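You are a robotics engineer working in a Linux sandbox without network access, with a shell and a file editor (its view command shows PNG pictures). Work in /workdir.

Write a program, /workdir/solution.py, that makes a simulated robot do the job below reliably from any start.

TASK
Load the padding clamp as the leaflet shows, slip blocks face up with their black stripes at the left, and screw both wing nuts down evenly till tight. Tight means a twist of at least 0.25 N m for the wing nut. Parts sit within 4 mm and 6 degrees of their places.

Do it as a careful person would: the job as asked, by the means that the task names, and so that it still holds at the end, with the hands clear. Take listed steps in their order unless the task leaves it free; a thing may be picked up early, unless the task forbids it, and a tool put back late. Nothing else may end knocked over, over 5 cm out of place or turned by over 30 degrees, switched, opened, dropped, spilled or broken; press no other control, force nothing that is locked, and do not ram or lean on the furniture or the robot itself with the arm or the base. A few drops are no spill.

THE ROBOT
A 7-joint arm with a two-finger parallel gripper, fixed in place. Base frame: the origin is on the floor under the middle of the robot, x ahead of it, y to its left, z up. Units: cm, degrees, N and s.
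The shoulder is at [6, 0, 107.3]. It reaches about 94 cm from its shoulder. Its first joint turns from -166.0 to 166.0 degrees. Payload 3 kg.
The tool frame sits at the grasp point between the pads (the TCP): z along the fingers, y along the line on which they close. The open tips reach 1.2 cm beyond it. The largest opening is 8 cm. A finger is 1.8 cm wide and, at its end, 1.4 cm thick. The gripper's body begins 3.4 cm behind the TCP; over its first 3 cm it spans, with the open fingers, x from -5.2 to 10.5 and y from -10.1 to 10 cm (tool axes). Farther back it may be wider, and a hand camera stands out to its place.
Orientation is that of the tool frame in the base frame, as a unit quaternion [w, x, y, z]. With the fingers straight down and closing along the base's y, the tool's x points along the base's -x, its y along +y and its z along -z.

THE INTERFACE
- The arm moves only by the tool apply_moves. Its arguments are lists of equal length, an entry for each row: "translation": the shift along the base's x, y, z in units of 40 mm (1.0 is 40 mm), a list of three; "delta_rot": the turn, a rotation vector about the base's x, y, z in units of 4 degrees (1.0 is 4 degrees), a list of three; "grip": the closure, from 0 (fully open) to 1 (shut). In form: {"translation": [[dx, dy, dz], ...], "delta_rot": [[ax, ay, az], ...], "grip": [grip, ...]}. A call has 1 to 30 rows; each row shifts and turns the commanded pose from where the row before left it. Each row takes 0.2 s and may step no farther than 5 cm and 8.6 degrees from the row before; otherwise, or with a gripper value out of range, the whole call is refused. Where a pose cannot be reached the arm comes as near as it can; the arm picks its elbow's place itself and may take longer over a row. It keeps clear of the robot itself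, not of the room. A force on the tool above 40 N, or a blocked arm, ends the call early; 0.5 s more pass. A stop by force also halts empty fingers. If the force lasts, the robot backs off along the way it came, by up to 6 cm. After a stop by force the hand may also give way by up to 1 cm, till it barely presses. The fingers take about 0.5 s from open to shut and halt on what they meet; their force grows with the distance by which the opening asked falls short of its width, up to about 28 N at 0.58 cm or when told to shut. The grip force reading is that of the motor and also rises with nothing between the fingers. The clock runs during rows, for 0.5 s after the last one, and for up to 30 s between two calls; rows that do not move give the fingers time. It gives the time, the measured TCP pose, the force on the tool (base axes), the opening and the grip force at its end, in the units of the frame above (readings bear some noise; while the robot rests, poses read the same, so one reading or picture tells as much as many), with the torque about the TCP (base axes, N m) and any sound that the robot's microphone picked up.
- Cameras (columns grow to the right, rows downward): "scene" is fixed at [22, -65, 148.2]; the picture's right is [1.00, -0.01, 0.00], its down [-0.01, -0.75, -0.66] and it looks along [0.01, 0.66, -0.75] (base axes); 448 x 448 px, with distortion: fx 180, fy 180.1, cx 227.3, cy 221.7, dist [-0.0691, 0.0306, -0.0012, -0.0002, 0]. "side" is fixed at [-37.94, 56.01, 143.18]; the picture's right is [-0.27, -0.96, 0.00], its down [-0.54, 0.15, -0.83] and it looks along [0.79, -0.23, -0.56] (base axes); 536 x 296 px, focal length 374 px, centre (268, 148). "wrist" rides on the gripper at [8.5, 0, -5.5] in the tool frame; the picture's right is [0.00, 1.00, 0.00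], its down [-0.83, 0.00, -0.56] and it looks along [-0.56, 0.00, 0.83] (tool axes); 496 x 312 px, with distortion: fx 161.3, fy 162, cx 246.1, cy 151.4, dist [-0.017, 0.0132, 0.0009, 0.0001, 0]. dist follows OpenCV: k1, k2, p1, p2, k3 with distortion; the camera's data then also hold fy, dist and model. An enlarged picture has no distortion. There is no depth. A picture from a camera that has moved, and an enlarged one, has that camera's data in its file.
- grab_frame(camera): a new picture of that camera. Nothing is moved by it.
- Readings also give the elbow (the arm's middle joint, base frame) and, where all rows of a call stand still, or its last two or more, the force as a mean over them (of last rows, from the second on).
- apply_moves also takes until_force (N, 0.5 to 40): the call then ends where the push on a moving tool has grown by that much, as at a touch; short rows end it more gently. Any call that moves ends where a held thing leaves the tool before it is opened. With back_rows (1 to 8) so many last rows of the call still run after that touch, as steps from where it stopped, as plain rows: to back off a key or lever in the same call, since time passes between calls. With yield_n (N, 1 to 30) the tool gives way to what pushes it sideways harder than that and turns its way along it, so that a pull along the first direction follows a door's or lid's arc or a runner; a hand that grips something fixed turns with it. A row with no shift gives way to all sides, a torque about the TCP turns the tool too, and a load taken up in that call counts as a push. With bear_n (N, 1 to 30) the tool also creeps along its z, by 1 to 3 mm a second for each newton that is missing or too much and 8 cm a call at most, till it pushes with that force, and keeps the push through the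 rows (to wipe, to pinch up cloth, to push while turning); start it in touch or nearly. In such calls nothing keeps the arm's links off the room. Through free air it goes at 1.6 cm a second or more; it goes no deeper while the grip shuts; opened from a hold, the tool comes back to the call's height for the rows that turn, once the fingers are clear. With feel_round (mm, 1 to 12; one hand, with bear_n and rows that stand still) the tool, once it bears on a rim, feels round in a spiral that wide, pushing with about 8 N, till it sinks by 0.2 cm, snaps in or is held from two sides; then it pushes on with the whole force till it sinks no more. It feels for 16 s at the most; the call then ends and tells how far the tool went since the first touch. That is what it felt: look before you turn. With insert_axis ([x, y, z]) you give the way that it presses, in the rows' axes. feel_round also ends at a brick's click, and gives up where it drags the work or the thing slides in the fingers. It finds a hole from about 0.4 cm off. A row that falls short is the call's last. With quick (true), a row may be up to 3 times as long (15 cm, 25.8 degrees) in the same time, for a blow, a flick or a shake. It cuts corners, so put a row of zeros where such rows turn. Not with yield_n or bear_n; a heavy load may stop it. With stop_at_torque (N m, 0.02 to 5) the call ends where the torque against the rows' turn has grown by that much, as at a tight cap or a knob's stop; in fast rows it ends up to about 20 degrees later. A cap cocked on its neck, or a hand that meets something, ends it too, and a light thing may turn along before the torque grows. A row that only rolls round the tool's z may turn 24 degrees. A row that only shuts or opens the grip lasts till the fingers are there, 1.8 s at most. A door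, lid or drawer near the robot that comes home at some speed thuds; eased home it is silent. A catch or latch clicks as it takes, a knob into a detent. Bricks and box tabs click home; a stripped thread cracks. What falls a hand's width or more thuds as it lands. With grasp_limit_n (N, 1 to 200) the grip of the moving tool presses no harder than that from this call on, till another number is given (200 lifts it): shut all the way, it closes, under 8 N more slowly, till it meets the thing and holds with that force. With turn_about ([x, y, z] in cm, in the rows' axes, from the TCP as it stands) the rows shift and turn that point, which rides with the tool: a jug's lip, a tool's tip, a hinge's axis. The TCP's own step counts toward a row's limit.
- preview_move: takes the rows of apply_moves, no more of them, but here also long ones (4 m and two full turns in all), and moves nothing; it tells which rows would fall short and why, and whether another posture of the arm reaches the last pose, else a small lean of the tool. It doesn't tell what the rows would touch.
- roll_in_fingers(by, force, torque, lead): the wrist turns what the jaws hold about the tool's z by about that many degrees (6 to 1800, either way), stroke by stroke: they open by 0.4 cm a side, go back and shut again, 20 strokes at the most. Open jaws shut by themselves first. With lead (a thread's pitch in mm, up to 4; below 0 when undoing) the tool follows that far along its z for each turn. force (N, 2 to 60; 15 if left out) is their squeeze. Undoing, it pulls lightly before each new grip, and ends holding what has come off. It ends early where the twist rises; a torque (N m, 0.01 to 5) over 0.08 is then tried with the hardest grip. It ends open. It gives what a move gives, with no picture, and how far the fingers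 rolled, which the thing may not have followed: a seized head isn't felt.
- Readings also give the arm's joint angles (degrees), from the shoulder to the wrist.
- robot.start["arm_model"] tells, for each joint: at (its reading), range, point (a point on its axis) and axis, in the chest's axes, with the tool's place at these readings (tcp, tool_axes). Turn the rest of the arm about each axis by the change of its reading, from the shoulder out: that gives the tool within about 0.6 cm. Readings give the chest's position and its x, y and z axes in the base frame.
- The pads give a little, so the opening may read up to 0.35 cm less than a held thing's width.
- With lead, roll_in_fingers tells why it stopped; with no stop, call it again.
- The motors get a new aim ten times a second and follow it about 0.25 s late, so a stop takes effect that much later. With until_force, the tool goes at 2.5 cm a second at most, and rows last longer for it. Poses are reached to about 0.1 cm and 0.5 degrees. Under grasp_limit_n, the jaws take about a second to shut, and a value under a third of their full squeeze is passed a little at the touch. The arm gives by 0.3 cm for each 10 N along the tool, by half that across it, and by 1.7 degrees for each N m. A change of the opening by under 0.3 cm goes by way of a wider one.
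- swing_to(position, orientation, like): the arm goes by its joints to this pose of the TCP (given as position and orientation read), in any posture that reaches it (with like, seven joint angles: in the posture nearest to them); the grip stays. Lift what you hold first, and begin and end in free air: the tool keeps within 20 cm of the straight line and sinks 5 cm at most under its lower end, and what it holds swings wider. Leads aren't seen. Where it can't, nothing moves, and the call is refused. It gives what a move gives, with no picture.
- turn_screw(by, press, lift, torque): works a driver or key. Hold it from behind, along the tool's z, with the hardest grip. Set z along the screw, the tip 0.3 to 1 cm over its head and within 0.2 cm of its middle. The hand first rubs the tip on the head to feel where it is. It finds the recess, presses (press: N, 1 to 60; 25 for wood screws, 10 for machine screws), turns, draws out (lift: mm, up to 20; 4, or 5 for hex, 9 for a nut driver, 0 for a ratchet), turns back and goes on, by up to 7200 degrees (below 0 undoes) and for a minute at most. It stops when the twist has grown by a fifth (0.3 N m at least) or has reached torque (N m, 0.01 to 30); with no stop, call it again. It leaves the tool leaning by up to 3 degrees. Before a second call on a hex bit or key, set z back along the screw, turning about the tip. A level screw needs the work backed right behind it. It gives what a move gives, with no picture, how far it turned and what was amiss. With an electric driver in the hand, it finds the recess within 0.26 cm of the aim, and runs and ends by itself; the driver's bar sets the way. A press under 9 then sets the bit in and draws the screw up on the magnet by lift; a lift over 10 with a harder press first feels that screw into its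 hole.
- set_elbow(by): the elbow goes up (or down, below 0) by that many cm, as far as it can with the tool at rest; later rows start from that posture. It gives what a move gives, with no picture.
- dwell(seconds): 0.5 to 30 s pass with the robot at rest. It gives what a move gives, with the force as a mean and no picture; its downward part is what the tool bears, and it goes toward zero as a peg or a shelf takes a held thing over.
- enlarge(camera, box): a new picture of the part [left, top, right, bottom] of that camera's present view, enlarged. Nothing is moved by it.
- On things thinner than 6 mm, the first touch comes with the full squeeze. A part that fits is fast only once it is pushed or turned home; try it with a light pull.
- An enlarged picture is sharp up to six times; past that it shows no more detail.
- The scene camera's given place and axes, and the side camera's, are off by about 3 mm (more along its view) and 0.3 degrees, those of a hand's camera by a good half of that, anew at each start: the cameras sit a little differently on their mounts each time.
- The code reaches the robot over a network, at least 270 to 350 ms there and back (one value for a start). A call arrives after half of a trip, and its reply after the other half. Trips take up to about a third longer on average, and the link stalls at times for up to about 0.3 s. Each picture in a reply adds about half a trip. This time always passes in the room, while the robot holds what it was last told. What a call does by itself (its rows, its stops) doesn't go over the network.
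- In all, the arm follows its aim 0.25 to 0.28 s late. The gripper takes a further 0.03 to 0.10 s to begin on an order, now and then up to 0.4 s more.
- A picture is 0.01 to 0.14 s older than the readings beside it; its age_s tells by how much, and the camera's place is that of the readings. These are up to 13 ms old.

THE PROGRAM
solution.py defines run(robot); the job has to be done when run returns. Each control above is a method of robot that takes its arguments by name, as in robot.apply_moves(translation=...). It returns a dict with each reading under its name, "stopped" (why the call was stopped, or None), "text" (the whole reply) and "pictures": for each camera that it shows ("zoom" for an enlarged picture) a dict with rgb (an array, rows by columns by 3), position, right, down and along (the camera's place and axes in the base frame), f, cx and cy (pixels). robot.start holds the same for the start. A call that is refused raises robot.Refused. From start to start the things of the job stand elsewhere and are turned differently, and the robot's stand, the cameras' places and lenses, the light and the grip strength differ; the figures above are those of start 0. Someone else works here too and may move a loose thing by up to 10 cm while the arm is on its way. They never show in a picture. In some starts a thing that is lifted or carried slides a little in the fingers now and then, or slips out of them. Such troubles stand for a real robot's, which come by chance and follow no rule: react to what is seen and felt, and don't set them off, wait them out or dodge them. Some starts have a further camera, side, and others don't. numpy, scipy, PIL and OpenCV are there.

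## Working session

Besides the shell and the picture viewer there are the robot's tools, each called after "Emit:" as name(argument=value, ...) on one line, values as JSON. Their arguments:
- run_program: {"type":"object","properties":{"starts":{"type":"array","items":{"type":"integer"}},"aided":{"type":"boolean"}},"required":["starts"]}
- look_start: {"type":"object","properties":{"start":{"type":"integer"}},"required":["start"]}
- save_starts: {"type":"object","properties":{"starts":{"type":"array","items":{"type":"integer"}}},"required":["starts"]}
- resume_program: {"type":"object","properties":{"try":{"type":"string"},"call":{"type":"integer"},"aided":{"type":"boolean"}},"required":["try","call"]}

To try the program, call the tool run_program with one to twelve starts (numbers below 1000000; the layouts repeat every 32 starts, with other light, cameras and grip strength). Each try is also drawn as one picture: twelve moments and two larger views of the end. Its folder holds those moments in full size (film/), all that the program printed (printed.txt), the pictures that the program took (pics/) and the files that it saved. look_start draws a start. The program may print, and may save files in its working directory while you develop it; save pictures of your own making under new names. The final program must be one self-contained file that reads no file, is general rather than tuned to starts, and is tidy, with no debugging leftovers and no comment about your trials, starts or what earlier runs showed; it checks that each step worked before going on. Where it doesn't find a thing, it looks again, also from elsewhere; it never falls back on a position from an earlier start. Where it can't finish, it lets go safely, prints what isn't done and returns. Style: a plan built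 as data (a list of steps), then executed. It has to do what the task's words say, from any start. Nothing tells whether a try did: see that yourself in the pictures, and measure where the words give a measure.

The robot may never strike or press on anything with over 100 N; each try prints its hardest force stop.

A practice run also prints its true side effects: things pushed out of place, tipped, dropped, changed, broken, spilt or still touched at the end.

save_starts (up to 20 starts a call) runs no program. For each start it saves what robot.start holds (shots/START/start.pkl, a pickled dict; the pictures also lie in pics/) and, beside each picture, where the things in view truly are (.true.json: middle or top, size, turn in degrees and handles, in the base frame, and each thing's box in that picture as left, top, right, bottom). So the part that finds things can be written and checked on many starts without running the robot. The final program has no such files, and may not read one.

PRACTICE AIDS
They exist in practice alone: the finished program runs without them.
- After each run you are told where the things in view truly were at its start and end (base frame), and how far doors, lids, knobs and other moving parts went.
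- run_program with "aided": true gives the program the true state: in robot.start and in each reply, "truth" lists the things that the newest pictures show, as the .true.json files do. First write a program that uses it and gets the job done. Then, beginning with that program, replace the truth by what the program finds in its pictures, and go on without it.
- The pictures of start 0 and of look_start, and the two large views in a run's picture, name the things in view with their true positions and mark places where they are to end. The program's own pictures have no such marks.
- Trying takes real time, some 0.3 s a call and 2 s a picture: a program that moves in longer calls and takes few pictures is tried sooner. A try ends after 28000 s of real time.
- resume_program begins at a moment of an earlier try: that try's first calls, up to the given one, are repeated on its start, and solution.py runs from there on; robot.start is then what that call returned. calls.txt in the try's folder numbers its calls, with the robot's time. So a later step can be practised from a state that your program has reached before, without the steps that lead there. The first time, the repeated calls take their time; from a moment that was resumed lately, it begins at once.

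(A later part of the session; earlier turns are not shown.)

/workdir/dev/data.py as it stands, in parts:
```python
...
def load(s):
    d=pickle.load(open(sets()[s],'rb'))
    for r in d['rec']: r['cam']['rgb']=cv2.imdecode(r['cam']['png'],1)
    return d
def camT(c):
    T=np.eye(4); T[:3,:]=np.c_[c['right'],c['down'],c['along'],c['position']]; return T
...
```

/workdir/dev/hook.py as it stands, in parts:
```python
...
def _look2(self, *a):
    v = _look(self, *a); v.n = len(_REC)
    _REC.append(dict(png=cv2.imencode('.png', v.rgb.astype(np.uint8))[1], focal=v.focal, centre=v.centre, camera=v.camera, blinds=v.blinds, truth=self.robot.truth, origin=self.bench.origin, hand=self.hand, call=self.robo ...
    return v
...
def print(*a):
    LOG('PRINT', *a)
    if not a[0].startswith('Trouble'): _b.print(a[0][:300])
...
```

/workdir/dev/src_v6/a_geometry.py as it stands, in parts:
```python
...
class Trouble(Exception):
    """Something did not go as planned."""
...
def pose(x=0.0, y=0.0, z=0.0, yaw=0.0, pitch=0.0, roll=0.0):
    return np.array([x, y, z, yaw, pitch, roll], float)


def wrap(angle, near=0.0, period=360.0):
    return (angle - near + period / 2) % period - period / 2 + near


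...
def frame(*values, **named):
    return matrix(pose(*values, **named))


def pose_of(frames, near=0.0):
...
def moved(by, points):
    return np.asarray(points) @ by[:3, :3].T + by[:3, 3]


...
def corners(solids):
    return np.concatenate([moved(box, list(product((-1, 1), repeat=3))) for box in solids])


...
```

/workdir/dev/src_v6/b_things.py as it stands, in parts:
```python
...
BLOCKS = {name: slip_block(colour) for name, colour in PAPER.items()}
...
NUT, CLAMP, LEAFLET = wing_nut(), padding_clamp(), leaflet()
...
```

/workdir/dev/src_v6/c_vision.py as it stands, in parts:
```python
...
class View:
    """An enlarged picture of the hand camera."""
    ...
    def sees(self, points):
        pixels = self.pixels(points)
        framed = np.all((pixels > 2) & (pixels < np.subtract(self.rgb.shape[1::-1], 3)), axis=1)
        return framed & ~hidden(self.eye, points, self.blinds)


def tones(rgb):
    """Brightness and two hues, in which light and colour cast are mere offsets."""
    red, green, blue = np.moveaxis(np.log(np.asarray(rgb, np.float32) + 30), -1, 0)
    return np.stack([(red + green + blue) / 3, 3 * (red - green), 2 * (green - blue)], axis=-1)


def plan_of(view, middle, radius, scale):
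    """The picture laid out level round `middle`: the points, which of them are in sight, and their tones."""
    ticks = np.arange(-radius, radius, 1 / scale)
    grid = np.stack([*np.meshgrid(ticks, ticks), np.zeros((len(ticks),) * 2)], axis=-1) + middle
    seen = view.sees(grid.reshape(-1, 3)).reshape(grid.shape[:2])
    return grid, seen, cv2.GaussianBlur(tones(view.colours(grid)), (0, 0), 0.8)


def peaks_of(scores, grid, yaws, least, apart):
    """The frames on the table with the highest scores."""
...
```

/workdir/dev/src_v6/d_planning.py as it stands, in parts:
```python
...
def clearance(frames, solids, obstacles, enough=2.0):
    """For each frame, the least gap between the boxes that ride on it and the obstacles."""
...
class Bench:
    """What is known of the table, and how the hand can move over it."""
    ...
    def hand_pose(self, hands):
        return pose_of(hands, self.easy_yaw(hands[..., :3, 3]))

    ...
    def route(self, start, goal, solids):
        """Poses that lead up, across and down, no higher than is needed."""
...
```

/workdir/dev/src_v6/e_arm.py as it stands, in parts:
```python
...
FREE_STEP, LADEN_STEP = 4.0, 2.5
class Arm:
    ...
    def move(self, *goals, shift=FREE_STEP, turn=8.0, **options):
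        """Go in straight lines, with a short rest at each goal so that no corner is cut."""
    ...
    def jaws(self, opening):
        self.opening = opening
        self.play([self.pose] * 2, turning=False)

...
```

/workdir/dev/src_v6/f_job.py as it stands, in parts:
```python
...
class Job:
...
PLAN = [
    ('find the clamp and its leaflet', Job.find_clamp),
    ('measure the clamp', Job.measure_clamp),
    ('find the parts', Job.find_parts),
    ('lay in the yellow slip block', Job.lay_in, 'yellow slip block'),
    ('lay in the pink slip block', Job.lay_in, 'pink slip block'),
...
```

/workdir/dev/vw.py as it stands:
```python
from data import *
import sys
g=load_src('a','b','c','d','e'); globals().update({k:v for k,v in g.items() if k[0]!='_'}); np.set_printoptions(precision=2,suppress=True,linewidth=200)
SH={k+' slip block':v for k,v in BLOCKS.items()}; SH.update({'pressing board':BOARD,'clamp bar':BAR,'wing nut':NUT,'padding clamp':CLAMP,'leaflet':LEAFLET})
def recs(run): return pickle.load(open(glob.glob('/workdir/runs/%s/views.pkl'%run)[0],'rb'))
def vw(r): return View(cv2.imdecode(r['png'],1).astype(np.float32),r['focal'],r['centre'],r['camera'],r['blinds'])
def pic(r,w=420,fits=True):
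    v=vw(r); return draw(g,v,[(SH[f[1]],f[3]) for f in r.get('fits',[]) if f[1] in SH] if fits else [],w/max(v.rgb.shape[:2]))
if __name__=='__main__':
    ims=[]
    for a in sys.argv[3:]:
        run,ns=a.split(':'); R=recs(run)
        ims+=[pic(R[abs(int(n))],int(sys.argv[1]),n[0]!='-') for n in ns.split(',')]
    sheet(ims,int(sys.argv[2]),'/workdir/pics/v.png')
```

Emit:
run_program(starts=[96923,97948,98973,99998,101023,102048,103073,104098,105123,106148,107173,108198])

```text
start 96923: the program ran to its end; ended at 1140 s after 485 calls; force stops 0; side effects: none; picture: runs/074_start96923/film.png
truly, at the start (base frame, cm): yellow slip block middle [22.2, 58.4, 76.8], turned -61.0 degrees; pink slip block middle [13.6, 53.5, 76.8], turned 137.0 degrees; white slip block middle [52.1, 18.2, 76.8], turned 167.0 degrees; green slip block middle [55.7, 29.4, 76.8], turned -46.0 degrees; plywood pressing board middle [70.3, 25.0, 76.8], turned 30.0 degrees; brown clamp bar middle [34.5, 35.7, 76.7], turned -38.0 degrees; wing nut middle [33.7, 74.2, 77.0], turned 25.0 degrees; wing nut middle [28.2, 78.9, 77.0], turned 167.0 degrees; padding clamp middle [40.4, 44.7, 81.9], turned -45.0 degrees; leaflet middle [52.4, 56.6, 89.3], turned -45.0 degrees
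truly, at the end (base frame, cm): yellow slip block middle [40.5, 44.7, 78.3], turned -45.0 degrees; pink slip block middle [40.5, 44.7, 79.9], turned -45.0 degrees; white slip block middle [40.6, 44.7, 81.5], turned -45.0 degrees; green slip block middle [40.4, 44.6, 83.1], turned -45.0 degrees; plywood pressing board middle [40.4, 44.8, 84.7], turned -45.0 degrees; brown clamp bar middle [40.5, 44.7, 86.2], turned -44.0 degrees; wing nut middle [33.5, 51.6, 88.0], turned -9.0 degrees; wing nut middle [47.4, 37.7, 88.0], turned -92.0 degrees; padding clamp middle [40.5, 44.7, 81.9], turned -45.0 degrees; leaflet middle [52.4, 56.6, 89.3], turned -45.0 degrees; red wrapped booklet pack middle [63.3, 70.8, 98.1], turned 135.0 degrees; red wrapped booklet pack middle [63.3, 71.0, 94.7], turned 135.0 degrees
The clamp is loaded and both wing nuts are tight.

start 97948: the program ran to its end; ended at 1173 s after 492 calls; force stops 0; side effects: none; picture: runs/074_start97948/film.png
truly, at the start (base frame, cm): yellow slip block middle [31.7, 62.1, 76.8], turned -43.0 degrees; pink slip block middle [21.5, 56.8, 76.8], turned -43.0 degrees; white slip block middle [52.5, 23.5, 76.8], turned 142.0 degrees; green slip block middle [65.0, 27.7, 76.8], turned -48.0 degrees; plywood pressing board middle [79.0, 22.7, 76.8], turned -124.0 degrees; brown clamp bar middle [36.2, 37.8, 76.7], turned -59.0 degrees; wing nut middle [41.6, 76.7, 77.0], turned 160.0 degrees; wing nut middle [27.7, 75.5, 77.0], turned -33.0 degrees
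truly, at the end (base frame, cm): yellow slip block middle [47.5, 44.9, 78.3], turned -45.0 degrees; pink slip block middle [47.3, 44.7, 79.9], turned -45.0 degrees; white slip block middle [47.4, 44.8, 81.5], turned -45.0 degrees; green slip block middle [47.6, 44.7, 83.1], turned -45.0 degrees; plywood pressing board middle [47.5, 44.9, 84.7], turned -45.0 degrees; brown clamp bar middle [47.5, 44.9, 86.2], turned -45.0 degrees; wing nut middle [40.6, 51.6, 88.0], turned -97.0 degrees; wing nut middle [54.4, 37.8, 88.0], turned 83.0 degrees; leaflet middle [59.4, 56.6, 89.3], turned -45.0 degrees; padding clamp middle [47.5, 44.7, 81.9], turned -45.0 degrees; red wrapped booklet pack middle [70.3, 70.8, 98.1], turned 135.0 degrees; red wrapped booklet pack middle [70.4, 71.0, 94.7], turned 135.0 degrees
Trouble: the pressing board does not lie in its place
The clamp is loaded and both wing nuts are tight.

start 98973: the program ran to its end; ended at 1089 s after 477 calls; force stops 0; side effects: none; picture: runs/074_start98973/film.png
truly, at the start (base frame, cm): yellow slip block middle [29.8, 55.3, 76.8], turned -54.0 degrees; pink slip block middle [21.6, 49.2, 76.8], turned -34.0 degrees; white slip block middle [56.7, 13.6, 76.8], turned -41.0 degrees; green slip block middle [63.0, 20.5, 76.8], turned -50.0 degrees; plywood pressing board middle [78.2, 14.8, 76.8], turned -166.0 degrees; brown clamp bar middle [42.2, 28.8, 76.7], turned -38.0 degrees; wing nut middle [32.0, 63.6, 77.0], turned 128.0 degrees; wing nut middle [40.9, 74.0, 77.0], turned -143.0 degrees
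truly, at the end (base frame, cm): yellow slip block middle [47.5, 37.7, 78.3], turned -45.0 degrees; pink slip block middle [47.6, 37.8, 79.9], turned -45.0 degrees; white slip block middle [47.5, 37.7, 81.5], turned -45.0 degrees; green slip block middle [47.6, 37.7, 83.1], turned -45.0 degrees; plywood pressing board middle [47.6, 37.8, 84.7], turned 135.0 degrees; brown clamp bar middle [47.6, 37.7, 86.2], turned -45.0 degrees; wing nut middle [54.5, 30.7, 88.0], turned -104.0 degrees; wing nut middle [40.6, 44.6, 88.0], turned -99.0 degrees; leaflet middle [56.5, 51.4, 89.3], turned -44.0 degrees; padding clamp middle [47.5, 37.6, 81.9], turned -45.0 degrees; red wrapped booklet pack middle [70.3, 63.8, 98.1], turned 135.0 degrees; red wrapped booklet pack middle [70.4, 63.9, 94.7], turned 135.0 degrees
The clamp is loaded and both wing nuts are tight.

start 99998: the program ran to its end; ended at 1250 s after 542 calls; force stops 0; side effects: none; picture: runs/074_start99998/film.png
truly, at the start (base frame, cm): yellow slip block middle [28.1, 56.0, 76.8], turned -38.0 degrees; pink slip block middle [24.4, 44.5, 76.8], turned -39.0 degrees; white slip block middle [61.7, 11.2, 76.8], turned -39.0 degrees; green slip block middle [65.7, 20.9, 76.8], turned -40.0 degrees; plywood pressing board middle [77.4, 25.7, 76.8], turned 95.0 degrees; brown clamp bar middle [42.2, 25.4, 76.7], turned -33.0 degrees; wing nut middle [41.8, 67.4, 77.0], turned 132.0 degrees; wing nut middle [34.7, 67.2, 77.0], turned 69.0 degrees; padding clamp middle [47.5, 37.6, 81.9], turned -45.0 degrees
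truly, at the end (base frame, cm): yellow slip block middle [47.5, 37.8, 78.3], turned -45.0 degrees; pink slip block middle [47.5, 37.7, 79.9], turned -45.0 degrees; white slip block middle [47.5, 37.8, 81.5], turned -45.0 degrees; green slip block middle [47.6, 37.6, 83.1], turned -45.0 degrees; plywood pressing board middle [47.7, 37.6, 84.7], turned 135.0 degrees; brown clamp bar middle [47.7, 37.6, 86.2], turned -45.0 degrees; wing nut middle [40.6, 44.6, 88.0], turned -83.0 degrees; wing nut middle [54.4, 30.7, 88.0], turned 140.0 degrees; padding clamp middle [47.5, 37.6, 81.9], turned -45.0 degrees; leaflet middle [59.4, 49.5, 89.3], turned -45.0 degrees; red wrapped booklet pack middle [70.3, 63.8, 98.1], turned 135.0 degrees; red wrapped booklet pack middle [70.4, 63.9, 94.7], turned 135.0 degrees
Trouble: stopped in row 8: the held thing left the tool; the commanded pose is now the measured one
Trouble: stopped in row 8: the held thing left the tool; the commanded pose is now the measured one
Trouble: the fingers met something above the left wing nut
The clamp is loaded and both wing nuts are tight.

start 101023: the program ran to its end; ended at 1081 s after 450 calls; force stops 0; side effects: none; picture: runs/074_start101023/film.png
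truly, at the start (base frame, cm): yellow slip block middle [27.1, 62.4, 76.8], turned -44.0 degrees; pink slip block middle [22.4, 53.5, 76.8], turned 126.0 degrees; white slip block middle [62.3, 14.8, 76.8], turned 121.0 degrees; green slip block middle [70.0, 24.2, 76.8], turned 128.0 degrees; plywood pressing board middle [78.8, 27.9, 76.8], turned -44.0 degrees; brown clamp bar middle [39.3, 38.2, 76.7], turned -60.0 degrees; wing nut middle [29.3, 71.2, 77.0], turned 48.0 degrees; wing nut middle [24.5, 75.4, 77.0], turned 144.0 degrees; padding clamp middle [47.5, 44.7, 81.9], turned -45.0 degrees
truly, at the end (base frame, cm): yellow slip block middle [47.6, 44.7, 78.3], turned -45.0 degrees; pink slip block middle [47.5, 44.7, 79.9], turned -46.0 degrees; white slip block middle [47.4, 44.7, 81.5], turned -45.0 degrees; green slip block middle [47.5, 44.8, 83.1], turned -45.0 degrees; plywood pressing board middle [47.5, 44.8, 84.7], turned -45.0 degrees; brown clamp bar middle [47.5, 44.7, 86.2], turned -45.0 degrees; wing nut middle [40.6, 51.6, 88.0], turned -77.0 degrees; wing nut middle [54.4, 37.7, 88.0], turned 84.0 degrees; padding clamp middle [47.5, 44.7, 81.9], turned -45.0 degrees; leaflet middle [59.4, 56.6, 89.3], turned -45.0 degrees; red wrapped booklet pack middle [70.3, 70.8, 98.1], turned 135.0 degrees; red wrapped booklet pack middle [70.4, 71.0, 94.7], turned 135.0 degrees
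The clamp is loaded and both wing nuts are tight.

start 102048: the program ran to its end; ended at 1160 s after 491 calls; force stops 0; side effects: none; picture: runs/074_start102048/film.png
truly, at the start (base frame, cm): yellow slip block middle [31.4, 52.1, 76.8], turned -50.0 degrees; pink slip block middle [21.8, 50.1, 76.8], turned -47.0 degrees; white slip block middle [63.9, 9.0, 76.8], turned 132.0 degrees; green slip block middle [66.6, 19.8, 76.8], turned -34.0 degrees; plywood pressing board middle [77.2, 23.0, 76.8], turned -52.0 degrees; brown clamp bar middle [37.4, 33.1, 76.7], turned -40.0 degrees; wing nut middle [35.6, 62.6, 77.0], turned 99.0 degrees; wing nut middle [24.3, 70.2, 77.0], turned 168.0 degrees
truly, at the end (base frame, cm): yellow slip block middle [47.7, 37.7, 78.3], turned -45.0 degrees; pink slip block middle [47.5, 37.7, 79.9], turned -45.0 degrees; white slip block middle [47.4, 37.6, 81.5], turned -45.0 degrees; green slip block middle [47.6, 37.6, 83.1], turned -45.0 degrees; plywood pressing board middle [47.4, 37.6, 84.7], turned -45.0 degrees; brown clamp bar middle [47.5, 37.4, 86.2], turned -45.0 degrees; wing nut middle [40.6, 44.6, 87.9], turned 152.0 degrees; wing nut middle [54.4, 30.7, 88.0], turned 148.0 degrees; leaflet middle [59.4, 49.5, 89.3], turned -45.0 degrees; padding clamp middle [47.5, 37.6, 81.9], turned -45.0 degrees; red wrapped booklet pack middle [70.3, 63.8, 98.1], turned 135.0 degrees; red wrapped booklet pack middle [70.4, 63.9, 94.7], turned 135.0 degrees
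Trouble: the fingers missed the pink slip block
The clamp is loaded and both wing nuts are tight.

start 103073: the program ran to its end; ended at 1116 s after 470 calls; force stops 0; side effects: none; picture: runs/074_start103073/film.png
truly, at the start (base frame, cm): yellow slip block middle [28.4, 60.6, 76.8], turned -35.0 degrees; pink slip block middle [24.4, 50.7, 76.8], turned -33.0 degrees; white slip block middle [63.2, 14.3, 76.8], turned -65.0 degrees; green slip block middle [65.6, 25.4, 76.8], turned 138.0 degrees; plywood pressing board middle [80.3, 30.5, 76.8], turned -17.0 degrees; brown clamp bar middle [43.4, 30.9, 76.7], turned 145.0 degrees; wing nut middle [32.4, 68.1, 77.0], turned 46.0 degrees; wing nut middle [32.0, 75.9, 77.0], turned 60.0 degrees; padding clamp middle [47.5, 44.7, 81.9], turned -45.0 degrees
truly, at the end (base frame, cm): yellow slip block middle [47.7, 44.7, 78.3], turned -45.0 degrees; pink slip block middle [47.5, 44.8, 79.9], turned -45.0 degrees; white slip block middle [47.5, 44.7, 81.5], turned -46.0 degrees; green slip block middle [47.6, 44.7, 83.1], turned -45.0 degrees; plywood pressing board middle [47.5, 44.6, 84.7], turned -45.0 degrees; brown clamp bar middle [47.5, 44.7, 86.2], turned 134.0 degrees; wing nut middle [54.4, 37.7, 88.0], turned -97.0 degrees; wing nut middle [40.6, 51.6, 88.0], turned -80.0 degrees; padding clamp middle [47.5, 44.7, 81.9], turned -45.0 degrees; leaflet middle [59.4, 56.6, 89.3], turned -45.0 degrees; red wrapped booklet pack middle [70.3, 70.8, 98.1], turned 135.0 degrees; red wrapped booklet pack middle [70.4, 71.0, 94.7], turned 135.0 degrees
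Trouble: the clamp has moved
The clamp is loaded and both wing nuts are tight.

start 104098: the program ran to its end; ended at 1060 s after 459 calls; force stops 0; side effects: none; picture: runs/074_start104098/film.png
truly, at the start (base frame, cm): yellow slip block middle [33.7, 46.9, 76.8], turned -22.0 degrees; pink slip block middle [21.4, 43.3, 76.8], turned 135.0 degrees; white slip block middle [62.8, 7.5, 76.8], turned 122.0 degrees; green slip block middle [68.0, 17.1, 76.8], turned -59.0 degrees; plywood pressing board middle [77.6, 20.7, 76.8], turned -41.0 degrees; brown clamp bar middle [46.2, 25.0, 76.7], turned -53.0 degrees; wing nut middle [26.1, 61.3, 77.0], turned 24.0 degrees; wing nut middle [25.6, 69.2, 77.0], turned 87.0 degrees; padding clamp middle [51.1, 34.1, 81.9], turned -45.0 degrees
truly, at the end (base frame, cm): yellow slip block middle [51.0, 34.1, 78.3], turned -45.0 degrees; pink slip block middle [51.1, 34.2, 79.9], turned -45.0 degrees; white slip block middle [51.0, 34.2, 81.5], turned -45.0 degrees; green slip block middle [51.1, 34.2, 83.1], turned -45.0 degrees; plywood pressing board middle [51.1, 34.1, 84.7], turned -45.0 degrees; brown clamp bar middle [51.2, 34.1, 86.2], turned -45.0 degrees; wing nut middle [58.0, 27.1, 88.0], turned 74.0 degrees; wing nut middle [44.1, 41.0, 88.0], turned -108.0 degrees; leaflet middle [60.4, 47.7, 89.3], turned -45.0 degrees; padding clamp middle [51.1, 34.1, 81.9], turned -45.0 degrees; red wrapped booklet pack middle [73.9, 60.2, 98.1], turned 135.0 degrees; red wrapped booklet pack middle [73.9, 60.4, 94.7], turned 135.0 degrees
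The clamp is loaded and both wing nuts are tight.

start 105123: the program ran to its end; ended at 1152 s after 482 calls; force stops 0; side effects: none; picture: runs/074_start105123/film.png
truly, at the start (base frame, cm): yellow slip block middle [18.2, 59.2, 76.8], turned -46.0 degrees; pink slip block middle [6.3, 56.1, 76.8], turned -79.0 degrees; white slip block middle [41.8, 19.0, 76.8], turned 122.0 degrees; green slip block middle [47.1, 27.8, 76.8], turned 134.0 degrees; plywood pressing board middle [65.9, 27.2, 76.8], turned -165.0 degrees; brown clamp bar middle [22.6, 39.4, 76.7], turned -36.0 degrees; wing nut middle [26.4, 73.0, 77.0], turned 59.0 degrees; wing nut middle [21.0, 76.0, 77.0], turned 51.0 degrees
truly, at the end (base frame, cm): yellow slip block middle [33.4, 44.7, 78.3], turned -45.0 degrees; pink slip block middle [33.4, 44.8, 79.9], turned -45.0 degrees; white slip block middle [33.3, 44.8, 81.5], turned -45.0 degrees; green slip block middle [33.4, 44.7, 83.1], turned -45.0 degrees; plywood pressing board middle [33.3, 44.8, 84.7], turned 135.0 degrees; brown clamp bar middle [33.5, 44.7, 86.2], turned -45.0 degrees; wing nut middle [26.4, 51.6, 88.0], turned 113.0 degrees; wing nut middle [40.3, 37.7, 88.0], turned -87.0 degrees; leaflet middle [45.3, 56.6, 89.3], turned -45.0 degrees; padding clamp middle [33.4, 44.7, 81.9], turned -45.0 degrees; red wrapped booklet pack middle [56.2, 70.8, 98.1], turned 135.0 degrees; red wrapped booklet pack middle [56.2, 71.0, 94.7], turned 135.0 degrees
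Trouble: the clamp bar does not lie in its place
The clamp is loaded and both wing nuts are tight.

start 106148: the program ran to its end; ended at 1053 s after 436 calls; force stops 0; side effects: none; picture: runs/074_start106148/film.png
truly, at the start (base frame, cm): yellow slip block middle [29.9, 48.6, 76.8], turned -38.0 degrees; pink slip block middle [23.8, 38.8, 76.8], turned -76.0 degrees; white slip block middle [58.3, 3.7, 76.8], turned -42.0 degrees; green slip block middle [66.4, 10.3, 76.8], turned -25.0 degrees; plywood pressing board middle [79.4, 14.4, 76.8], turned 128.0 degrees; brown clamp bar middle [40.5, 23.4, 76.7], turned -54.0 degrees; wing nut middle [36.8, 59.5, 77.0], turned 160.0 degrees; padding clamp middle [47.5, 30.5, 81.9], turned -45.0 degrees; leaflet middle [59.4, 42.5, 89.3], turned -45.0 degrees; red wrapped booklet pack middle [70.3, 56.7, 98.1], turned 135.0 degrees; red wrapped booklet pack middle [70.4, 56.9, 94.7], turned 135.0 degrees; red wrapped booklet pack middle [70.1, 56.8, 91.3], turned 133.0 degrees; red wrapped booklet pack middle [70.0, 57.1, 87.9], turned 135.0 degrees
truly, at the end (base frame, cm): yellow slip block middle [47.3, 30.5, 78.3], turned -45.0 degrees; pink slip block middle [47.6, 30.6, 79.9], turned -45.0 degrees; white slip block middle [47.5, 30.7, 81.5], turned -45.0 degrees; green slip block middle [47.5, 30.6, 83.1], turned -45.0 degrees; plywood pressing board middle [47.6, 30.4, 84.7], turned 135.0 degrees; brown clamp bar middle [47.5, 30.5, 86.2], turned -45.0 degrees; wing nut middle [40.5, 37.4, 88.0], turned -93.0 degrees; wing nut middle [54.4, 23.6, 88.0], turned -108.0 degrees; leaflet middle [59.4, 42.5, 89.3], turned -45.0 degrees; padding clamp middle [47.5, 30.5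, 81.9], turned -45.0 degrees; red wrapped booklet pack middle [70.3, 56.7, 98.1], turned 135.0 degrees; red wrapped booklet pack middle [70.4, 56.9, 94.7], turned 135.0 degrees
The clamp is loaded and both wing nuts are tight.

start 107173: the program ran to its end; ended at 1086 s after 466 calls; force stops 0; side effects: none; picture: runs/074_start107173/film.png
truly, at the start (base frame, cm): yellow slip block middle [35.4, 56.9, 76.8], turned -47.0 degrees; pink slip block middle [24.4, 55.0, 76.8], turned 118.0 degrees; white slip block middle [63.1, 17.0, 76.8], turned -52.0 degrees; green slip block middle [70.9, 21.3, 76.8], turned -50.0 degrees; plywood pressing board middle [81.5, 24.5, 76.8], turned 140.0 degrees; brown clamp bar middle [47.0, 31.7, 76.7], turned -49.0 degrees; wing nut middle [37.0, 66.2, 77.0], turned -34.0 degrees; wing nut middle [32.4, 76.2, 77.0], turned 75.0 degrees; padding clamp middle [51.1, 41.2, 81.9], turned -45.0 degrees
truly, at the end (base frame, cm): yellow slip block middle [51.2, 41.3, 78.3], turned -45.0 degrees; pink slip block middle [51.1, 41.3, 79.9], turned -45.0 degrees; white slip block middle [51.1, 41.0, 81.5], turned -45.0 degrees; green slip block middle [51.1, 41.0, 83.1], turned -45.0 degrees; plywood pressing board middle [51.1, 41.3, 84.7], turned 135.0 degrees; brown clamp bar middle [51.1, 41.1, 86.2], turned -45.0 degrees; wing nut middle [58.0, 34.2, 88.0], turned 79.0 degrees; wing nut middle [44.1, 48.1, 88.0], turned -90.0 degrees; leaflet middle [63.0, 53.1, 89.3], turned -45.0 degrees; padding clamp middle [51.0, 41.2, 81.9], turned -45.0 degrees; red wrapped booklet pack middle [73.9, 67.3, 98.1], turned 135.0 degrees; red wrapped booklet pack middle [73.9, 67.5, 94.7], turned 135.0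 degrees
The clamp is loaded and both wing nuts are tight.

start 108198: the program ran to its end; ended at 1135 s after 466 calls; force stops 0; side effects: none; picture: runs/074_start108198/film.png
truly, at the start (base frame, cm): yellow slip block middle [29.0, 67.5, 76.8], turned 141.0 degrees; pink slip block middle [23.9, 53.4, 76.8], turned -76.0 degrees; white slip block middle [60.9, 14.1, 76.8], turned -45.0 degrees; green slip block middle [65.7, 25.7, 76.8], turned -66.0 degrees; plywood pressing board middle [79.7, 16.1, 76.8], turned 47.0 degrees; brown clamp bar middle [46.3, 29.4, 76.7], turned 141.0 degrees; wing nut middle [42.6, 75.0, 77.0], turned -144.0 degrees; wing nut middle [29.8, 75.6, 77.0], turned -42.0 degrees
truly, at the end (base frame, cm): yellow slip block middle [51.0, 41.3, 78.3], turned -45.0 degrees; pink slip block middle [51.0, 41.3, 79.9], turned -45.0 degrees; white slip block middle [50.9, 41.1, 81.5], turned -45.0 degrees; green slip block middle [51.0, 41.2, 83.1], turned -45.0 degrees; plywood pressing board middle [50.9, 41.2, 84.7], turned 135.0 degrees; brown clamp bar middle [50.9, 41.2, 86.2], turned 135.0 degrees; wing nut middle [44.1, 48.1, 88.0], turned -84.0 degrees; wing nut middle [58.0, 34.2, 88.0], turned -20.0 degrees; padding clamp middle [51.1, 41.2, 81.9], turned -45.0 degrees; leaflet middle [61.3, 54.6, 89.3], turned -45.0 degrees; red wrapped booklet pack middle [73.9, 67.3, 98.1], turned 135.0 degrees; red wrapped booklet pack middle [73.9, 67.5, 94.7], turned 135.0 degrees
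Trouble: the yellow slip block is no longer where it was
The clamp is loaded and both wing nuts are tight.
```

```bash
cd /workdir && python - <<'E'
import glob,json,re,collections
L=collections.defaultdict(set)
for f in glob.glob('shots/*/**/*.true.json',recursive=True):
    s=int(f.split('/')[1]); d=json.load(open(f))
    T=d if isinstance(d,list) else d.get('things',d.get('truth'))
    for t in T:
        if t['name']=='leaflet': L[s%32].add((tuple(round(x,1) for x in t.get('centre',t.get('middle'))),round(t.get('yaw',0))))
for s in (98973,104098,108198): print(s,s%32,L[s%32])
E
```

```text
98973 29 {((56.5, 51.4, 89.3), -44)}
104098 2 {((60.4, 47.7, 89.3), -45)}
108198 6 {((61.3, 54.6, 89.3), -45)}
```

View /workdir/runs/074_start98973/film.png

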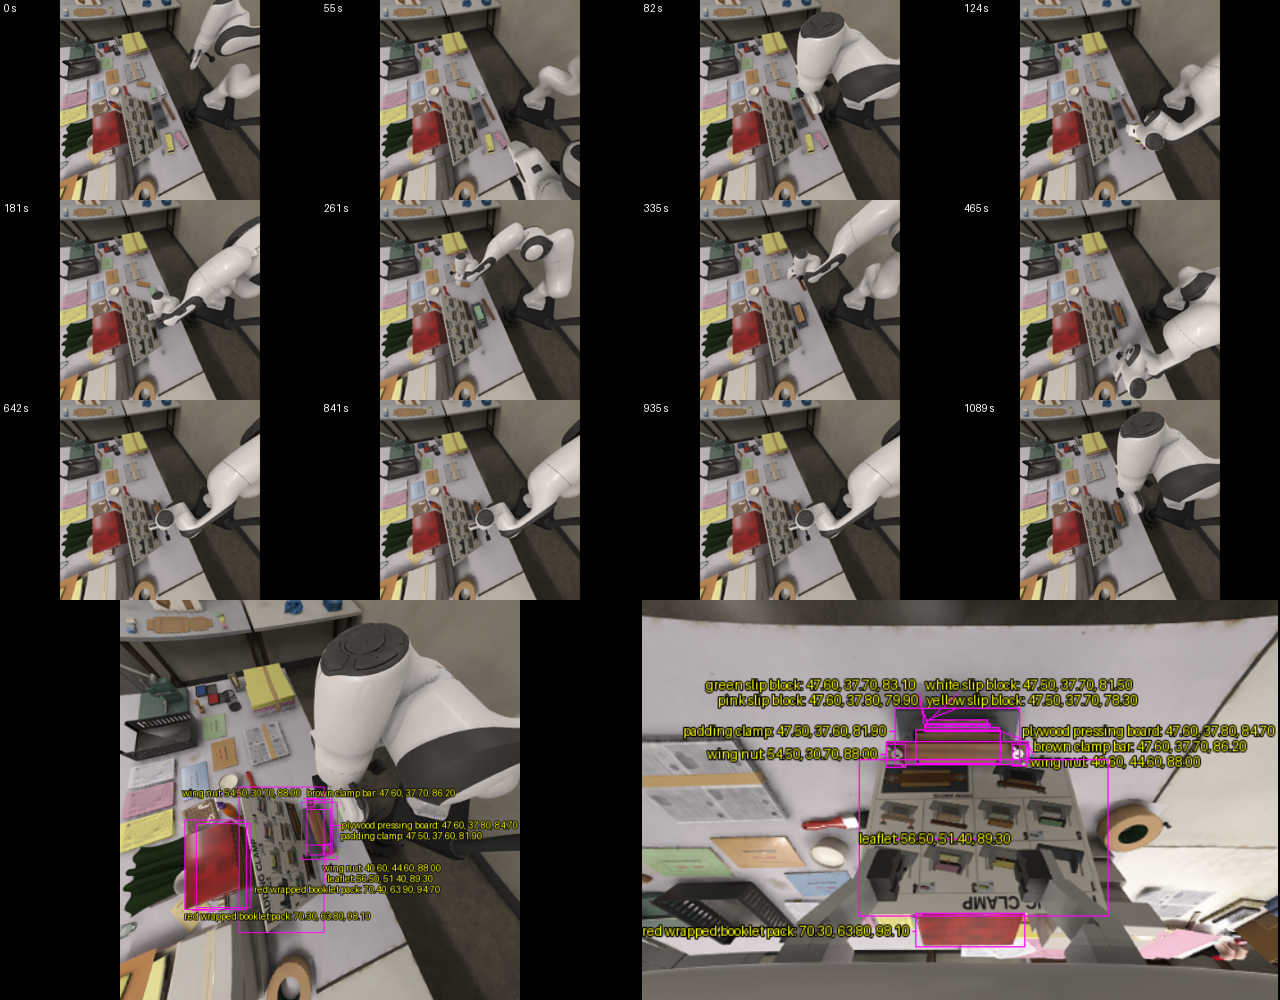

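```bash
cd /workdir && nproc && ls runs/*/views.pkl | wc -l && cat dev/par.py && cat > dev/x9.py <<'E'

# drop each slab on a neighbour once, to practise the recovery
del PLAN[9:]
_insert = Job.insert; _DROPPED = set()
def _insert2(self):
    part, arm, bench = self.held, self.arm, self.bench
    hosts = [p for p in bench.loose if p.shape is not NUT]
    if part.name in _DROPPED or not hosts: return _insert(self)
    _DROPPED.add(part.name)
    rng = np.random.default_rng(int(arm.lens['rgb'].sum()) + len(_DROPPED))
    now = arm.hand @ inv(self.grasp.hand)
    for _ in range(3000):
        host = hosts[rng.integers(len(hosts))]
        spot = frame(*(host.place[:2, 3] + rng.uniform(-15, 15, 2)), 0, pose_of(now)[3] + rng.uniform(-100, 100))
        gap = clearance(spot[None], part.shape.solids, host.solids)[0]
        rim = corners(spot @ part.shape.solids)
        if not -1.39 < gap < -0.3 and rng.random() > 0.15 or gap > -0.3: continue
        if rim[:, 1].min() < -18 or spot[1, 3] < -12.5 or abs(rim[:, 0]).max() > 42 or rim[:, 1].max() > 12: continue
        if clearance(spot[None], part.shape.solids, bench.fixtures, 3.0)[0] < 2: continue
        try: route = self.route(bench.hand_pose(spot @ self.grasp.hand) + pose(z=2.6))
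        except Trouble: continue
        arm.move(*route, shift=LADEN_STEP); arm.jaws(self.grasp.opening); arm.move(arm.pose + pose(z=4))
        LOG('PRINT Trouble: DROP', part.name, 'on', host.name, pose_of(spot))
        arm.opening = 0
        raise Trouble('dropped')
    return _insert(self)
Job.insert = _insert2
E
cat > dev/t53.py <<'E'
from vw import *
R=recs('073_start91')
def truth(r,name):
    return [inv(r['origin'])@frame(*t['centre'],t['yaw']) for t in r['truth'] if t['name'].endswith(name)]
def search2(view, shape, middle, radius, scale, fill, first):
    grid, seen, plan = plan_of(view, (*middle[:2], shape.top), radius, scale)
    if fill: plan[~seen]=np.median(plan[seen],axis=0)
    plan += np.random.default_rng(0).normal(0, 0.03, plan.shape).astype(np.float32)
    half = int(norm(np.array(shape.paint[0][0])[:, :2], axis=1).max() * scale) + 1
    size, yaws = 2 * half + 1, np.arange(0, shape.period, 6)
    scores = []
    for yaw in yaws:
        canvas = np.full((4 * size, 4 * size, 4), (*shape.paint[0][1], 0), np.float32)
        for polygon, colour in shape.paint[first:]:
            ring = moved(frame(yaw=yaw), polygon)[:, :2] * 4 * scale + 2 * size - 0.5
            cv2.fillPoly(canvas, [np.int32(ring.round())], (*map(float, colour), 1.0))
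        canvas = cv2.resize(canvas, (size, size), interpolation=cv2.INTER_AREA)
        pattern = cv2.GaussianBlur(tones(canvas[..., :3]), (0, 0), 0.8)
        scores.append(cv2.matchTemplate(plan, pattern, cv2.TM_CCOEFF_NORMED, mask=np.uint8(canvas[..., 3] > 0.5)))
    inner = np.s_[half:-half, half:-half]
    scores = np.nan_to_num(scores) * seen[inner]
    return scores,grid[inner],yaws,0.35*half/scale
if __name__=='__main__':
  for n,st in ((39,(31,2)),(42,(0,2)),(46,(16,-4))):
    r=R[n]; v=vw(r); T=truth(r,'white slip block')[0]
    for fill,first in product((0,1),(0,1)):
        s,grid,yaws,ap=search2(v,BLOCKS['white'],st,33,2.5,fill,first)
        near=(norm(grid[...,:2]-T[:2,3],axis=-1)<1.5)[None]&(abs(wrap(yaws-pose_of(T)[3]))<10)[:,None,None]
        print(n,fill,first,'true %.2f max %.2f'%(s[near].max(),s.max()),[tuple(pose_of(p)[[0,1,3]].round().astype(int).tolist()) for p in peaks_of(s,grid,yaws,max(.3,s.max()-.25),ap)])
E
cd dev && python t53.py
```

```text
2
102
_SEED, _COUNT = 2, 12
39 0 0 true 0.50 max 0.72 [(50, -5, -84), (54, -5, -90), (47, -5, -96), (39, 18, -174), (24, 15, -90), (25, -11, -6), (51, 19, 0), (51, 5, 0)]
39 0 1 true 0.93 max 0.93 [(16, -11, -96), (53, -5, -90), (50, -5, -90), (22, 0, 0), (39, 18, -180), (47, -5, -96), (25, 15, -84), (22, -12, 84)]
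39 1 0 true 0.50 max 0.72 [(50, -5, -84), (54, -5, -90), (47, -5, -96), (39, 18, -174), (24, 15, -90), (25, -11, -6), (14, -13, 90), (51, 19, 0)]
39 1 1 true 0.93 max 0.93 [(16, -11, -96), (53, -5, -90), (50, -5, -90), (22, 0, 0), (39, 18, -180), (47, -5, -96), (25, 15, -84), (14, -13, 90)]
42 0 0 true 0.31 max 0.58 [(-17, 1, -90), (23, -12, 90), (-17, -12, 90), (-24, -12, 90), (-13, 5, -102), (-21, -12, 90), (-14, -12, 90), (-10, 5, -84)]
42 0 1 true 0.38 max 0.76 [(22, -12, 90), (-17, -12, 90), (-24, -12, 96), (-21, -12, 96), (-14, -12, 96), (-16, 1, -90), (-17, -3, -174), (18, -14, 0)]
42 1 0 true 0.33 max 0.62 [(-17, 1, -90), (23, -9, -90), (-24, -12, 90), (-21, 1, -108), (22, -13, 84), (-17, -12, 90), (-14, -13, 96), (-21, -12, 90)]
42 1 1 true 0.38 max 0.76 [(22, -12, 90), (-17, -12, 90), (-24, -12, 96), (-16, 1, -90), (-21, -12, 96), (-14, -12, 96), (23, -9, -90), (-17, -3, -180)]
46 0 0 true 0.40 max 0.58 [(22, -13, 90), (27, -12, 90), (30, -13, 90), (33, -13, 90), (24, 10, -6), (37, -13, 90), (24, 13, -6), (40, -12, 90)]
46 0 1 true 0.57 max 0.78 [(22, -12, 90), (27, -12, 90), (33, -12, 90), (30, -12, 90), (37, -12, 90), (25, 13, -6), (40, -12, 84), (24, 10, -6)]
46 1 0 true 0.45 max 0.70 [(31, -6, -102), (24, -9, -90), (40, 5, -174), (22, -13, 90), (34, -6, -84), (27, -12, 90), (-2, -9, -84), (14, 2, 12)]
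46 1 1 true 0.56 max 0.78 [(22, -12, 90), (27, -12, 90), (23, -9, -90), (31, -6, -102), (33, -12, 90), (30, -12, 90), (37, -12, 90), (40, -12, 84)]
```

```bash
cd /workdir/dev && cat > t54.py <<'E'
from t53 import *
import collections
from multiprocessing import Pool
cv2.setNumThreads(1)
def job(f):
    out=[]; R=pickle.load(open(f,'rb')); k=0
    for n,r in enumerate(R):
        h=pose_of(r['hand'])
        if n<7 or h[2]<30 or abs(h[0])<25: continue
        k+=1
        if k>2: break
        v=vw(r)
        for name,shape in BLOCKS.items():
            T=truth(r,name+' slip block')
            if not T or not v.sees(corners(T[0]@frame(z=-.8)@shape.solids)).all(): continue
            T=T[0]
            for first in (0,1):
                s,grid,yaws,ap=search2(v,shape,(h[0],2),33,2.5,0,first)
                near=(norm(grid[...,:2]-T[:2,3],axis=-1)<1.5)[None]&(abs(wrap(yaws-pose_of(T)[3]))<10)[:,None,None]
                if not near.any(): continue
                tr=s[near].max(); P=peaks_of(s,grid,yaws,max(.3,s.max()-.25),ap)
                rank=[i for i,p in enumerate(P) if norm((p-T)[:2,3])<1.5 and abs(wrap(pose_of(p)[3]-pose_of(T)[3]))<10]
                out.append((name,first,tr,rank[0] if rank else 9,f.split('/')[3],n))
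    return out
F=sorted(glob.glob('/workdir/runs/0[4-7]*/views.pkl'))
with Pool(2) as p: O=sum(p.map(job,F),[])
for name in BLOCKS:
    for first in (0,1):
        o=[x for x in O if x[:2]==(name,first)]
        print(name,first,len(o),np.percentile([x[2] for x in o],[0,10,50]),sorted(collections.Counter(x[3] for x in o).items()),[x[4:] for x in o if x[3]==9][:5])
E
time python t54.py
```

```text
yellow 0 18 [-0.21  0.34  0.81] [(0, 13), (1, 1), (9, 4)] [('073_start86', 7), ('073_start86', 8), ('073_start91', 8), ('073_start91798', 7)]
yellow 1 18 [-0.09  0.29  0.85] [(0, 14), (9, 4)] [('073_start86', 7), ('073_start86', 8), ('073_start91', 8), ('073_start91798', 7)]
pink 0 9 [0.78 0.79 0.82] [(0, 9)] []
pink 1 9 [0.85 0.87 0.91] [(0, 9)] []Traceback (most recent call last):
  File "/workdir/dev/t54.py", line 30, in <module>
    print(name,first,len(o),np.percentile([x[2] for x in o],[0,10,50]),sorted(collections.Counter(x[3] for x in o).items()),[x[4:] for x in o if x[3]==9][:5])
                            ~~~~~~~~~~~~~^^^^^^^^^^^^^^^^^^^^^^^^^^^^^
    return _quantile_unchecked(
        a, q, axis, out, overwrite_input, method, keepdims, weights)
    return _ureduce(a,
                    func=_quantile_ureduce_func,
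    ...<5 lines>...
                    overwrite_input=overwrite_input,
                    method=method)
    r = func(a, **kwargs)
    result = _quantile(arr,
                       quantiles=q,
    ...<2 lines>...
                       out=out,
                       weights=wgt)
    slices_having_nans = np.isnan(arr[-1, ...])
                                  ~~~^^^^^^^^^
IndexError: index -1 is out of bounds for axis 0 with size 0

real	0m30.015s
user	0m49.431s
sys	0m0.637s
```

```bash
cd /workdir/dev && sed -i 's/v.rgb.astype(np.uint8))\[1\], focal/np.uint8(np.round(v.rgb \/ self.gain)))[1], gain=self.gain, focal/' hook.py && sed -i "s/cv2.imdecode(r\['png'\],1).astype(np.float32),r\['focal'\]/np.float32(cv2.imdecode(r['png'],1)*r.get('gain',1.0)),r['focal']/" vw.py && cat t25.py | head -30; ls ../runs/074_start98973/pics | head -24; cat ../runs/074_start98973/pics/$(ls ../runs/074_start98973/pics | grep zoom.json | head -1); python -c "
import pickle;d=pickle.load(open('lay.pkl','rb'));print(type(d),list(d)[:3]);print(d[list(d)[0]])"
```

```text
from vw import *
import json
def run_views(run,origin):
    d='/workdir/runs/%s/'%run
    fs=sorted(glob.glob(d+'pics/*_zoom.png')); calls=[int(l.split()[0]) for l in open(d+'calls.txt') if 'enlarge' in l]
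    out={}
    for c,f in zip(calls,fs):
        j=json.load(open(f[:-3]+'json')); T=camT(j)
        out[c]=View(cv2.imread(f)[...,::-1].astype(np.float32).copy(),j['f'],np.array([j['cx'],j['cy']])-.5,inv(origin)@T,NOTHING)
    return out
if __name__=='__main__':
    O=frame(36.93,41.17,76,-45); V=run_views('048_start19474',O); c=moved(inv(O),[24.4,61.3,76.8]); print(c)
    ims=[]
    for n,v in V.items():
        if n<216: continue
        p=v.pixels(c[None])[0]/v.rgb.shape[1::-1]; size=v.rgb.shape[1]/v.focal*norm(c-v.eye)
        if size<15 and np.all(abs(p-.5)<.3):
            G=frame(*c[:2]); r=[best_fit(v,s,G@matrix(s.twins),ON_TABLE,.9) for s in [NUT,*FALLEN_NUTS]]
            print(n,v.eye,[ (round(q,2),pose_of(T)[[0,1,3]]) for T,q in r])
            k=int(np.argmax([q for _,q in r])); 
            if len(ims)<8: ims.append(draw(g,v,[([NUT,*FALLEN_NUTS][k],r[k][0])],400/max(v.rgb.shape[:2])))
    sheet(ims,4,'/workdir/pics/fail_b.png')
000_scene.json
000_scene.png
000_side.json
000_side.png
000_wrist.json
000_wrist.png
002_zoom.json
002_zoom.png
005_zoom.json
005_zoom.png
007_zoom.json
007_zoom.png
010_zoom.json
010_zoom.png
012_zoom.json
012_zoom.png
015_zoom.json
015_zoom.png
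017_zoom.json
017_zoom.png
022_zoom.json
022_zoom.png
023_zoom.json
023_zoom.png
{"position": [33.28, 19.38, 123.4], "right": [-0.5732, 0.8194, -0.0019], "down": [0.6756, 0.4739, 0.5648], "along": [0.4637, 0.3225, -0.8252], "f": 192.8, "cx": 248.1, "cy": 192.0, "age_s": 0.035}<class 'dict'> [0, 1, 2]
[{'name': 'yellow slip block', 'centre': [31.4, 52.1, 76.8], 'size': [14.0, 5.4, 1.6], 'yaw': -50.0, 'tilt': 0, 'foot_top_z': [76.0, 77.6], 'box': [408, -19, 527, 77]}, {'name': 'pink slip block', 'centre': [21.8, 50.1, 76.8], 'size': [14.0, 5.4, 1.6], 'yaw': -47.0, 'tilt': 0, 'foot_top_z': [76.0, 77.6], 'box': [429, -22, 502, 21]}, {'name': 'white slip block', 'centre': [63.9, 9.0, 76.8], 'size': [14.0, 5.4, 1.6], 'yaw': 132.0, 'tilt': 0, 'foot_top_z': [76.0, 77.6], 'box': [222, 146, 267, 182]}, {'name': 'green slip block', 'centre': [66.6, 19.8, 76.8], 'size': [14.0, 5.4, 1.6], 'yaw': -34.0, 'tilt': 0, 'foot_top_z': [76.0, 77.6], 'box': [257, 152, 299, 189]}, {'name': 'plywood pressing board', 'centre': [77.2, 23.0, 76.8], 'size': [14.0, 5.4, 1.6], 'yaw': -52.0, 'tilt': 0, 'foot_top_z': [76.0, 77.6], 'box': [262, 179, 303, 207]}, {'name': 'brown clamp bar', 'centre': [37.4, 33.1, 76.7], 'size': [23.2, 2.8, 1.4], 'yaw': -40.0, 'tilt': 0, 'foot_top_z': [76.0, 77.4], 'box': [303, 15, 411, 115]}, {'name': 'wing nut', 'centre': [35.6, 62.6, 77.0], 'size': [4.2, 1.8, 2.1], 'yaw': 99.0, 'tilt': 0, 'foot_top_z': [76.0, 78.1], 'box': [483, 54, 517, 67]}, {'name': 'wing nut', 'centre': [24.3, 70.2, 77.0], 'size': [4.2, 1.8, 2.1], 'yaw': 168.0, 'tilt': 0, 'foot_top_z': [76.0, 78.1]}, {'name': 'padding clamp', 'centre': [47.5, 37.6, 81.9], 'size': [24.0, 9.0, 11.8], 'yaw': -45.0, 'tilt': 0, 'foot_top_z': [76.0, 87.8], 'box': [303, 65, 442, 165]}]
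```

```bash
cd /workdir/dev && cat > t55.py <<'E'
from t53 import *
import json,re,collections
from multiprocessing import Pool
cv2.setNumThreads(1)
LAY=pickle.load(open('/workdir/dev/lay.pkl','rb'))
def overviews(d):
    s=int(d.split('start')[1].split('_')[0]); L=LAY[s%32]; c=[t for t in L if t['name']=='padding clamp'][0]
    O=frame(*c['centre'][:2],76,c['yaw']); got={}
    for f in sorted(glob.glob(d+'/pics/*_zoom.png'))[6:40]:
        j=json.load(open(f[:-3]+'json')); T=inv(O)@camT(j)
        if T[2,3]>35 and abs(abs(T[0,3])-31)<1.5 and np.sign(T[0,3]) not in got:
            got[np.sign(T[0,3])]=View(cv2.imread(f)[...,::-1].astype(np.float32).copy(),j['f'],np.array([j['cx'],j['cy']])-.5,T,Bench().fixtures)
    for v in got.values(): v.rgb*=np.float32(max(1,200/np.percentile(v.rgb,85)))
    return got,{t['name']:inv(O)@frame(*t['centre'][:2],76,t['yaw']) for t in L}
def job(d):
    out=[]; V,TT=overviews(d)
    for name,shape in BLOCKS.items():
        T=TT[name+' slip block']; sg=np.sign(T[0,3])
        if sg not in V: continue
        for first in (0,1):
            s,grid,yaws,ap=search2(V[sg],shape,(31*sg,2),33,2.5,0,first)
            near=(norm(grid[...,:2]-T[:2,3],axis=-1)<1.5)[None]&(abs(wrap(yaws-pose_of(T)[3]))<10)[:,None,None]
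            tr=s[near].max(); P=peaks_of(s,grid,yaws,max(.3,s.max()-.25),ap)
            rank=[i for i,p in enumerate(P) if norm((p-T)[:2,3])<1.5 and abs(wrap(pose_of(p)[3]-pose_of(T)[3]))<10]
            out.append((name,first,tr,rank[0] if rank else 9,d.split('/')[3]))
    return out
F=sorted(sum((glob.glob('/workdir/runs/%s_*'%k) for k in ('055','057','068','069','071','074')),[]))
if __name__=='__main__':
  with Pool(2) as p: O=sum(p.map(job,F),[])
  for name in BLOCKS:
    for first in (0,1):
        o=[x for x in O if x[:2]==(name,first)]
        print(name,first,len(o),np.percentile([x[2] for x in o],[0,10,50]),sorted(collections.Counter(x[3] for x in o).items()),[x[4:] for x in o if x[3]==9][:5])
E
time python t55.py
```

```text
multiprocessing.pool.RemoteTraceback: 
"""
Traceback (most recent call last):
  File "/workdir/dev/t55.py", line 16, in job
    out=[]; V,TT=overviews(d)
                 ~~~~~~~~~^^^
  File "/workdir/dev/t55.py", line 7, in overviews
    s=int(d.split('start')[1].split('_')[0]); L=LAY[s%32]; c=[t for t in L if t['name']=='padding clamp'][0]
                                                             ~~~~~~~~~~~~~~~~~~~~~~~~~~~~~~~~~~~~~~~~~~~~^^^
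IndexError: list index out of range
"""

The above exception was the direct cause of the following exception:

Traceback (most recent call last):
  File "/workdir/dev/t55.py", line 29, in <module>
    with Pool(2) as p: O=sum(p.map(job,F),[])
                             ~~~~~^^^^^^^
IndexError: list index out of range

real	3m32.176s
user	6m26.974s
sys	0m0.581s
```

```bash
cd /workdir/dev && python - <<'E'
import glob,json,pickle
L={k:{} for k in range(32)}
for f in glob.glob('/workdir/shots/*/**/*.true.json',recursive=True):
    s=int(f.split('/')[3]); d=json.load(open(f)); T=d if isinstance(d,list) else d.get('things',d.get('truth'))
    for t in T: L[s%32][t['name']]=t
print({k:len([n for n in v if 'slip' in n or 'clamp' in n or 'board' in n]) for k,v in L.items()})
pickle.dump({k:list(v.values()) for k,v in L.items()},open('lay2.pkl','wb'))
E
sed -i 's/lay.pkl/lay2.pkl/' t55.py && time python t55.py 2>&1 | tail -9
```

```text
{0: 7, 1: 7, 2: 7, 3: 7, 4: 7, 5: 7, 6: 7, 7: 7, 8: 7, 9: 7, 10: 7, 11: 7, 12: 7, 13: 7, 14: 7, 15: 7, 16: 7, 17: 7, 18: 7, 19: 7, 20: 7, 21: 7, 22: 7, 23: 7, 24: 7, 25: 7, 26: 7, 27: 7, 28: 7, 29: 7, 30: 7, 31: 7}
yellow 0 70 [0.73 0.79 0.82] [(0, 70)] []
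yellow 1 70 [0.84 0.85 0.88] [(0, 70)] []
pink 0 70 [0.71 0.77 0.81] [(0, 70)] []
pink 1 70 [0.85 0.87 0.89] [(0, 70)] []
white 0 58 [0.63 0.69 0.73] [(0, 35), (1, 8), (2, 7), (3, 5), (4, 2), (5, 1)] []
white 1 58 [0.85 0.88 0.9 ] [(0, 58)] []
green 0 58 [0.59 0.74 0.78] [(0, 58)] []
green 1 58 [0.83 0.85 0.88] [(0, 58)] []
real	3m19.042s
user	6m25.194s
sys	0m0.537s
```

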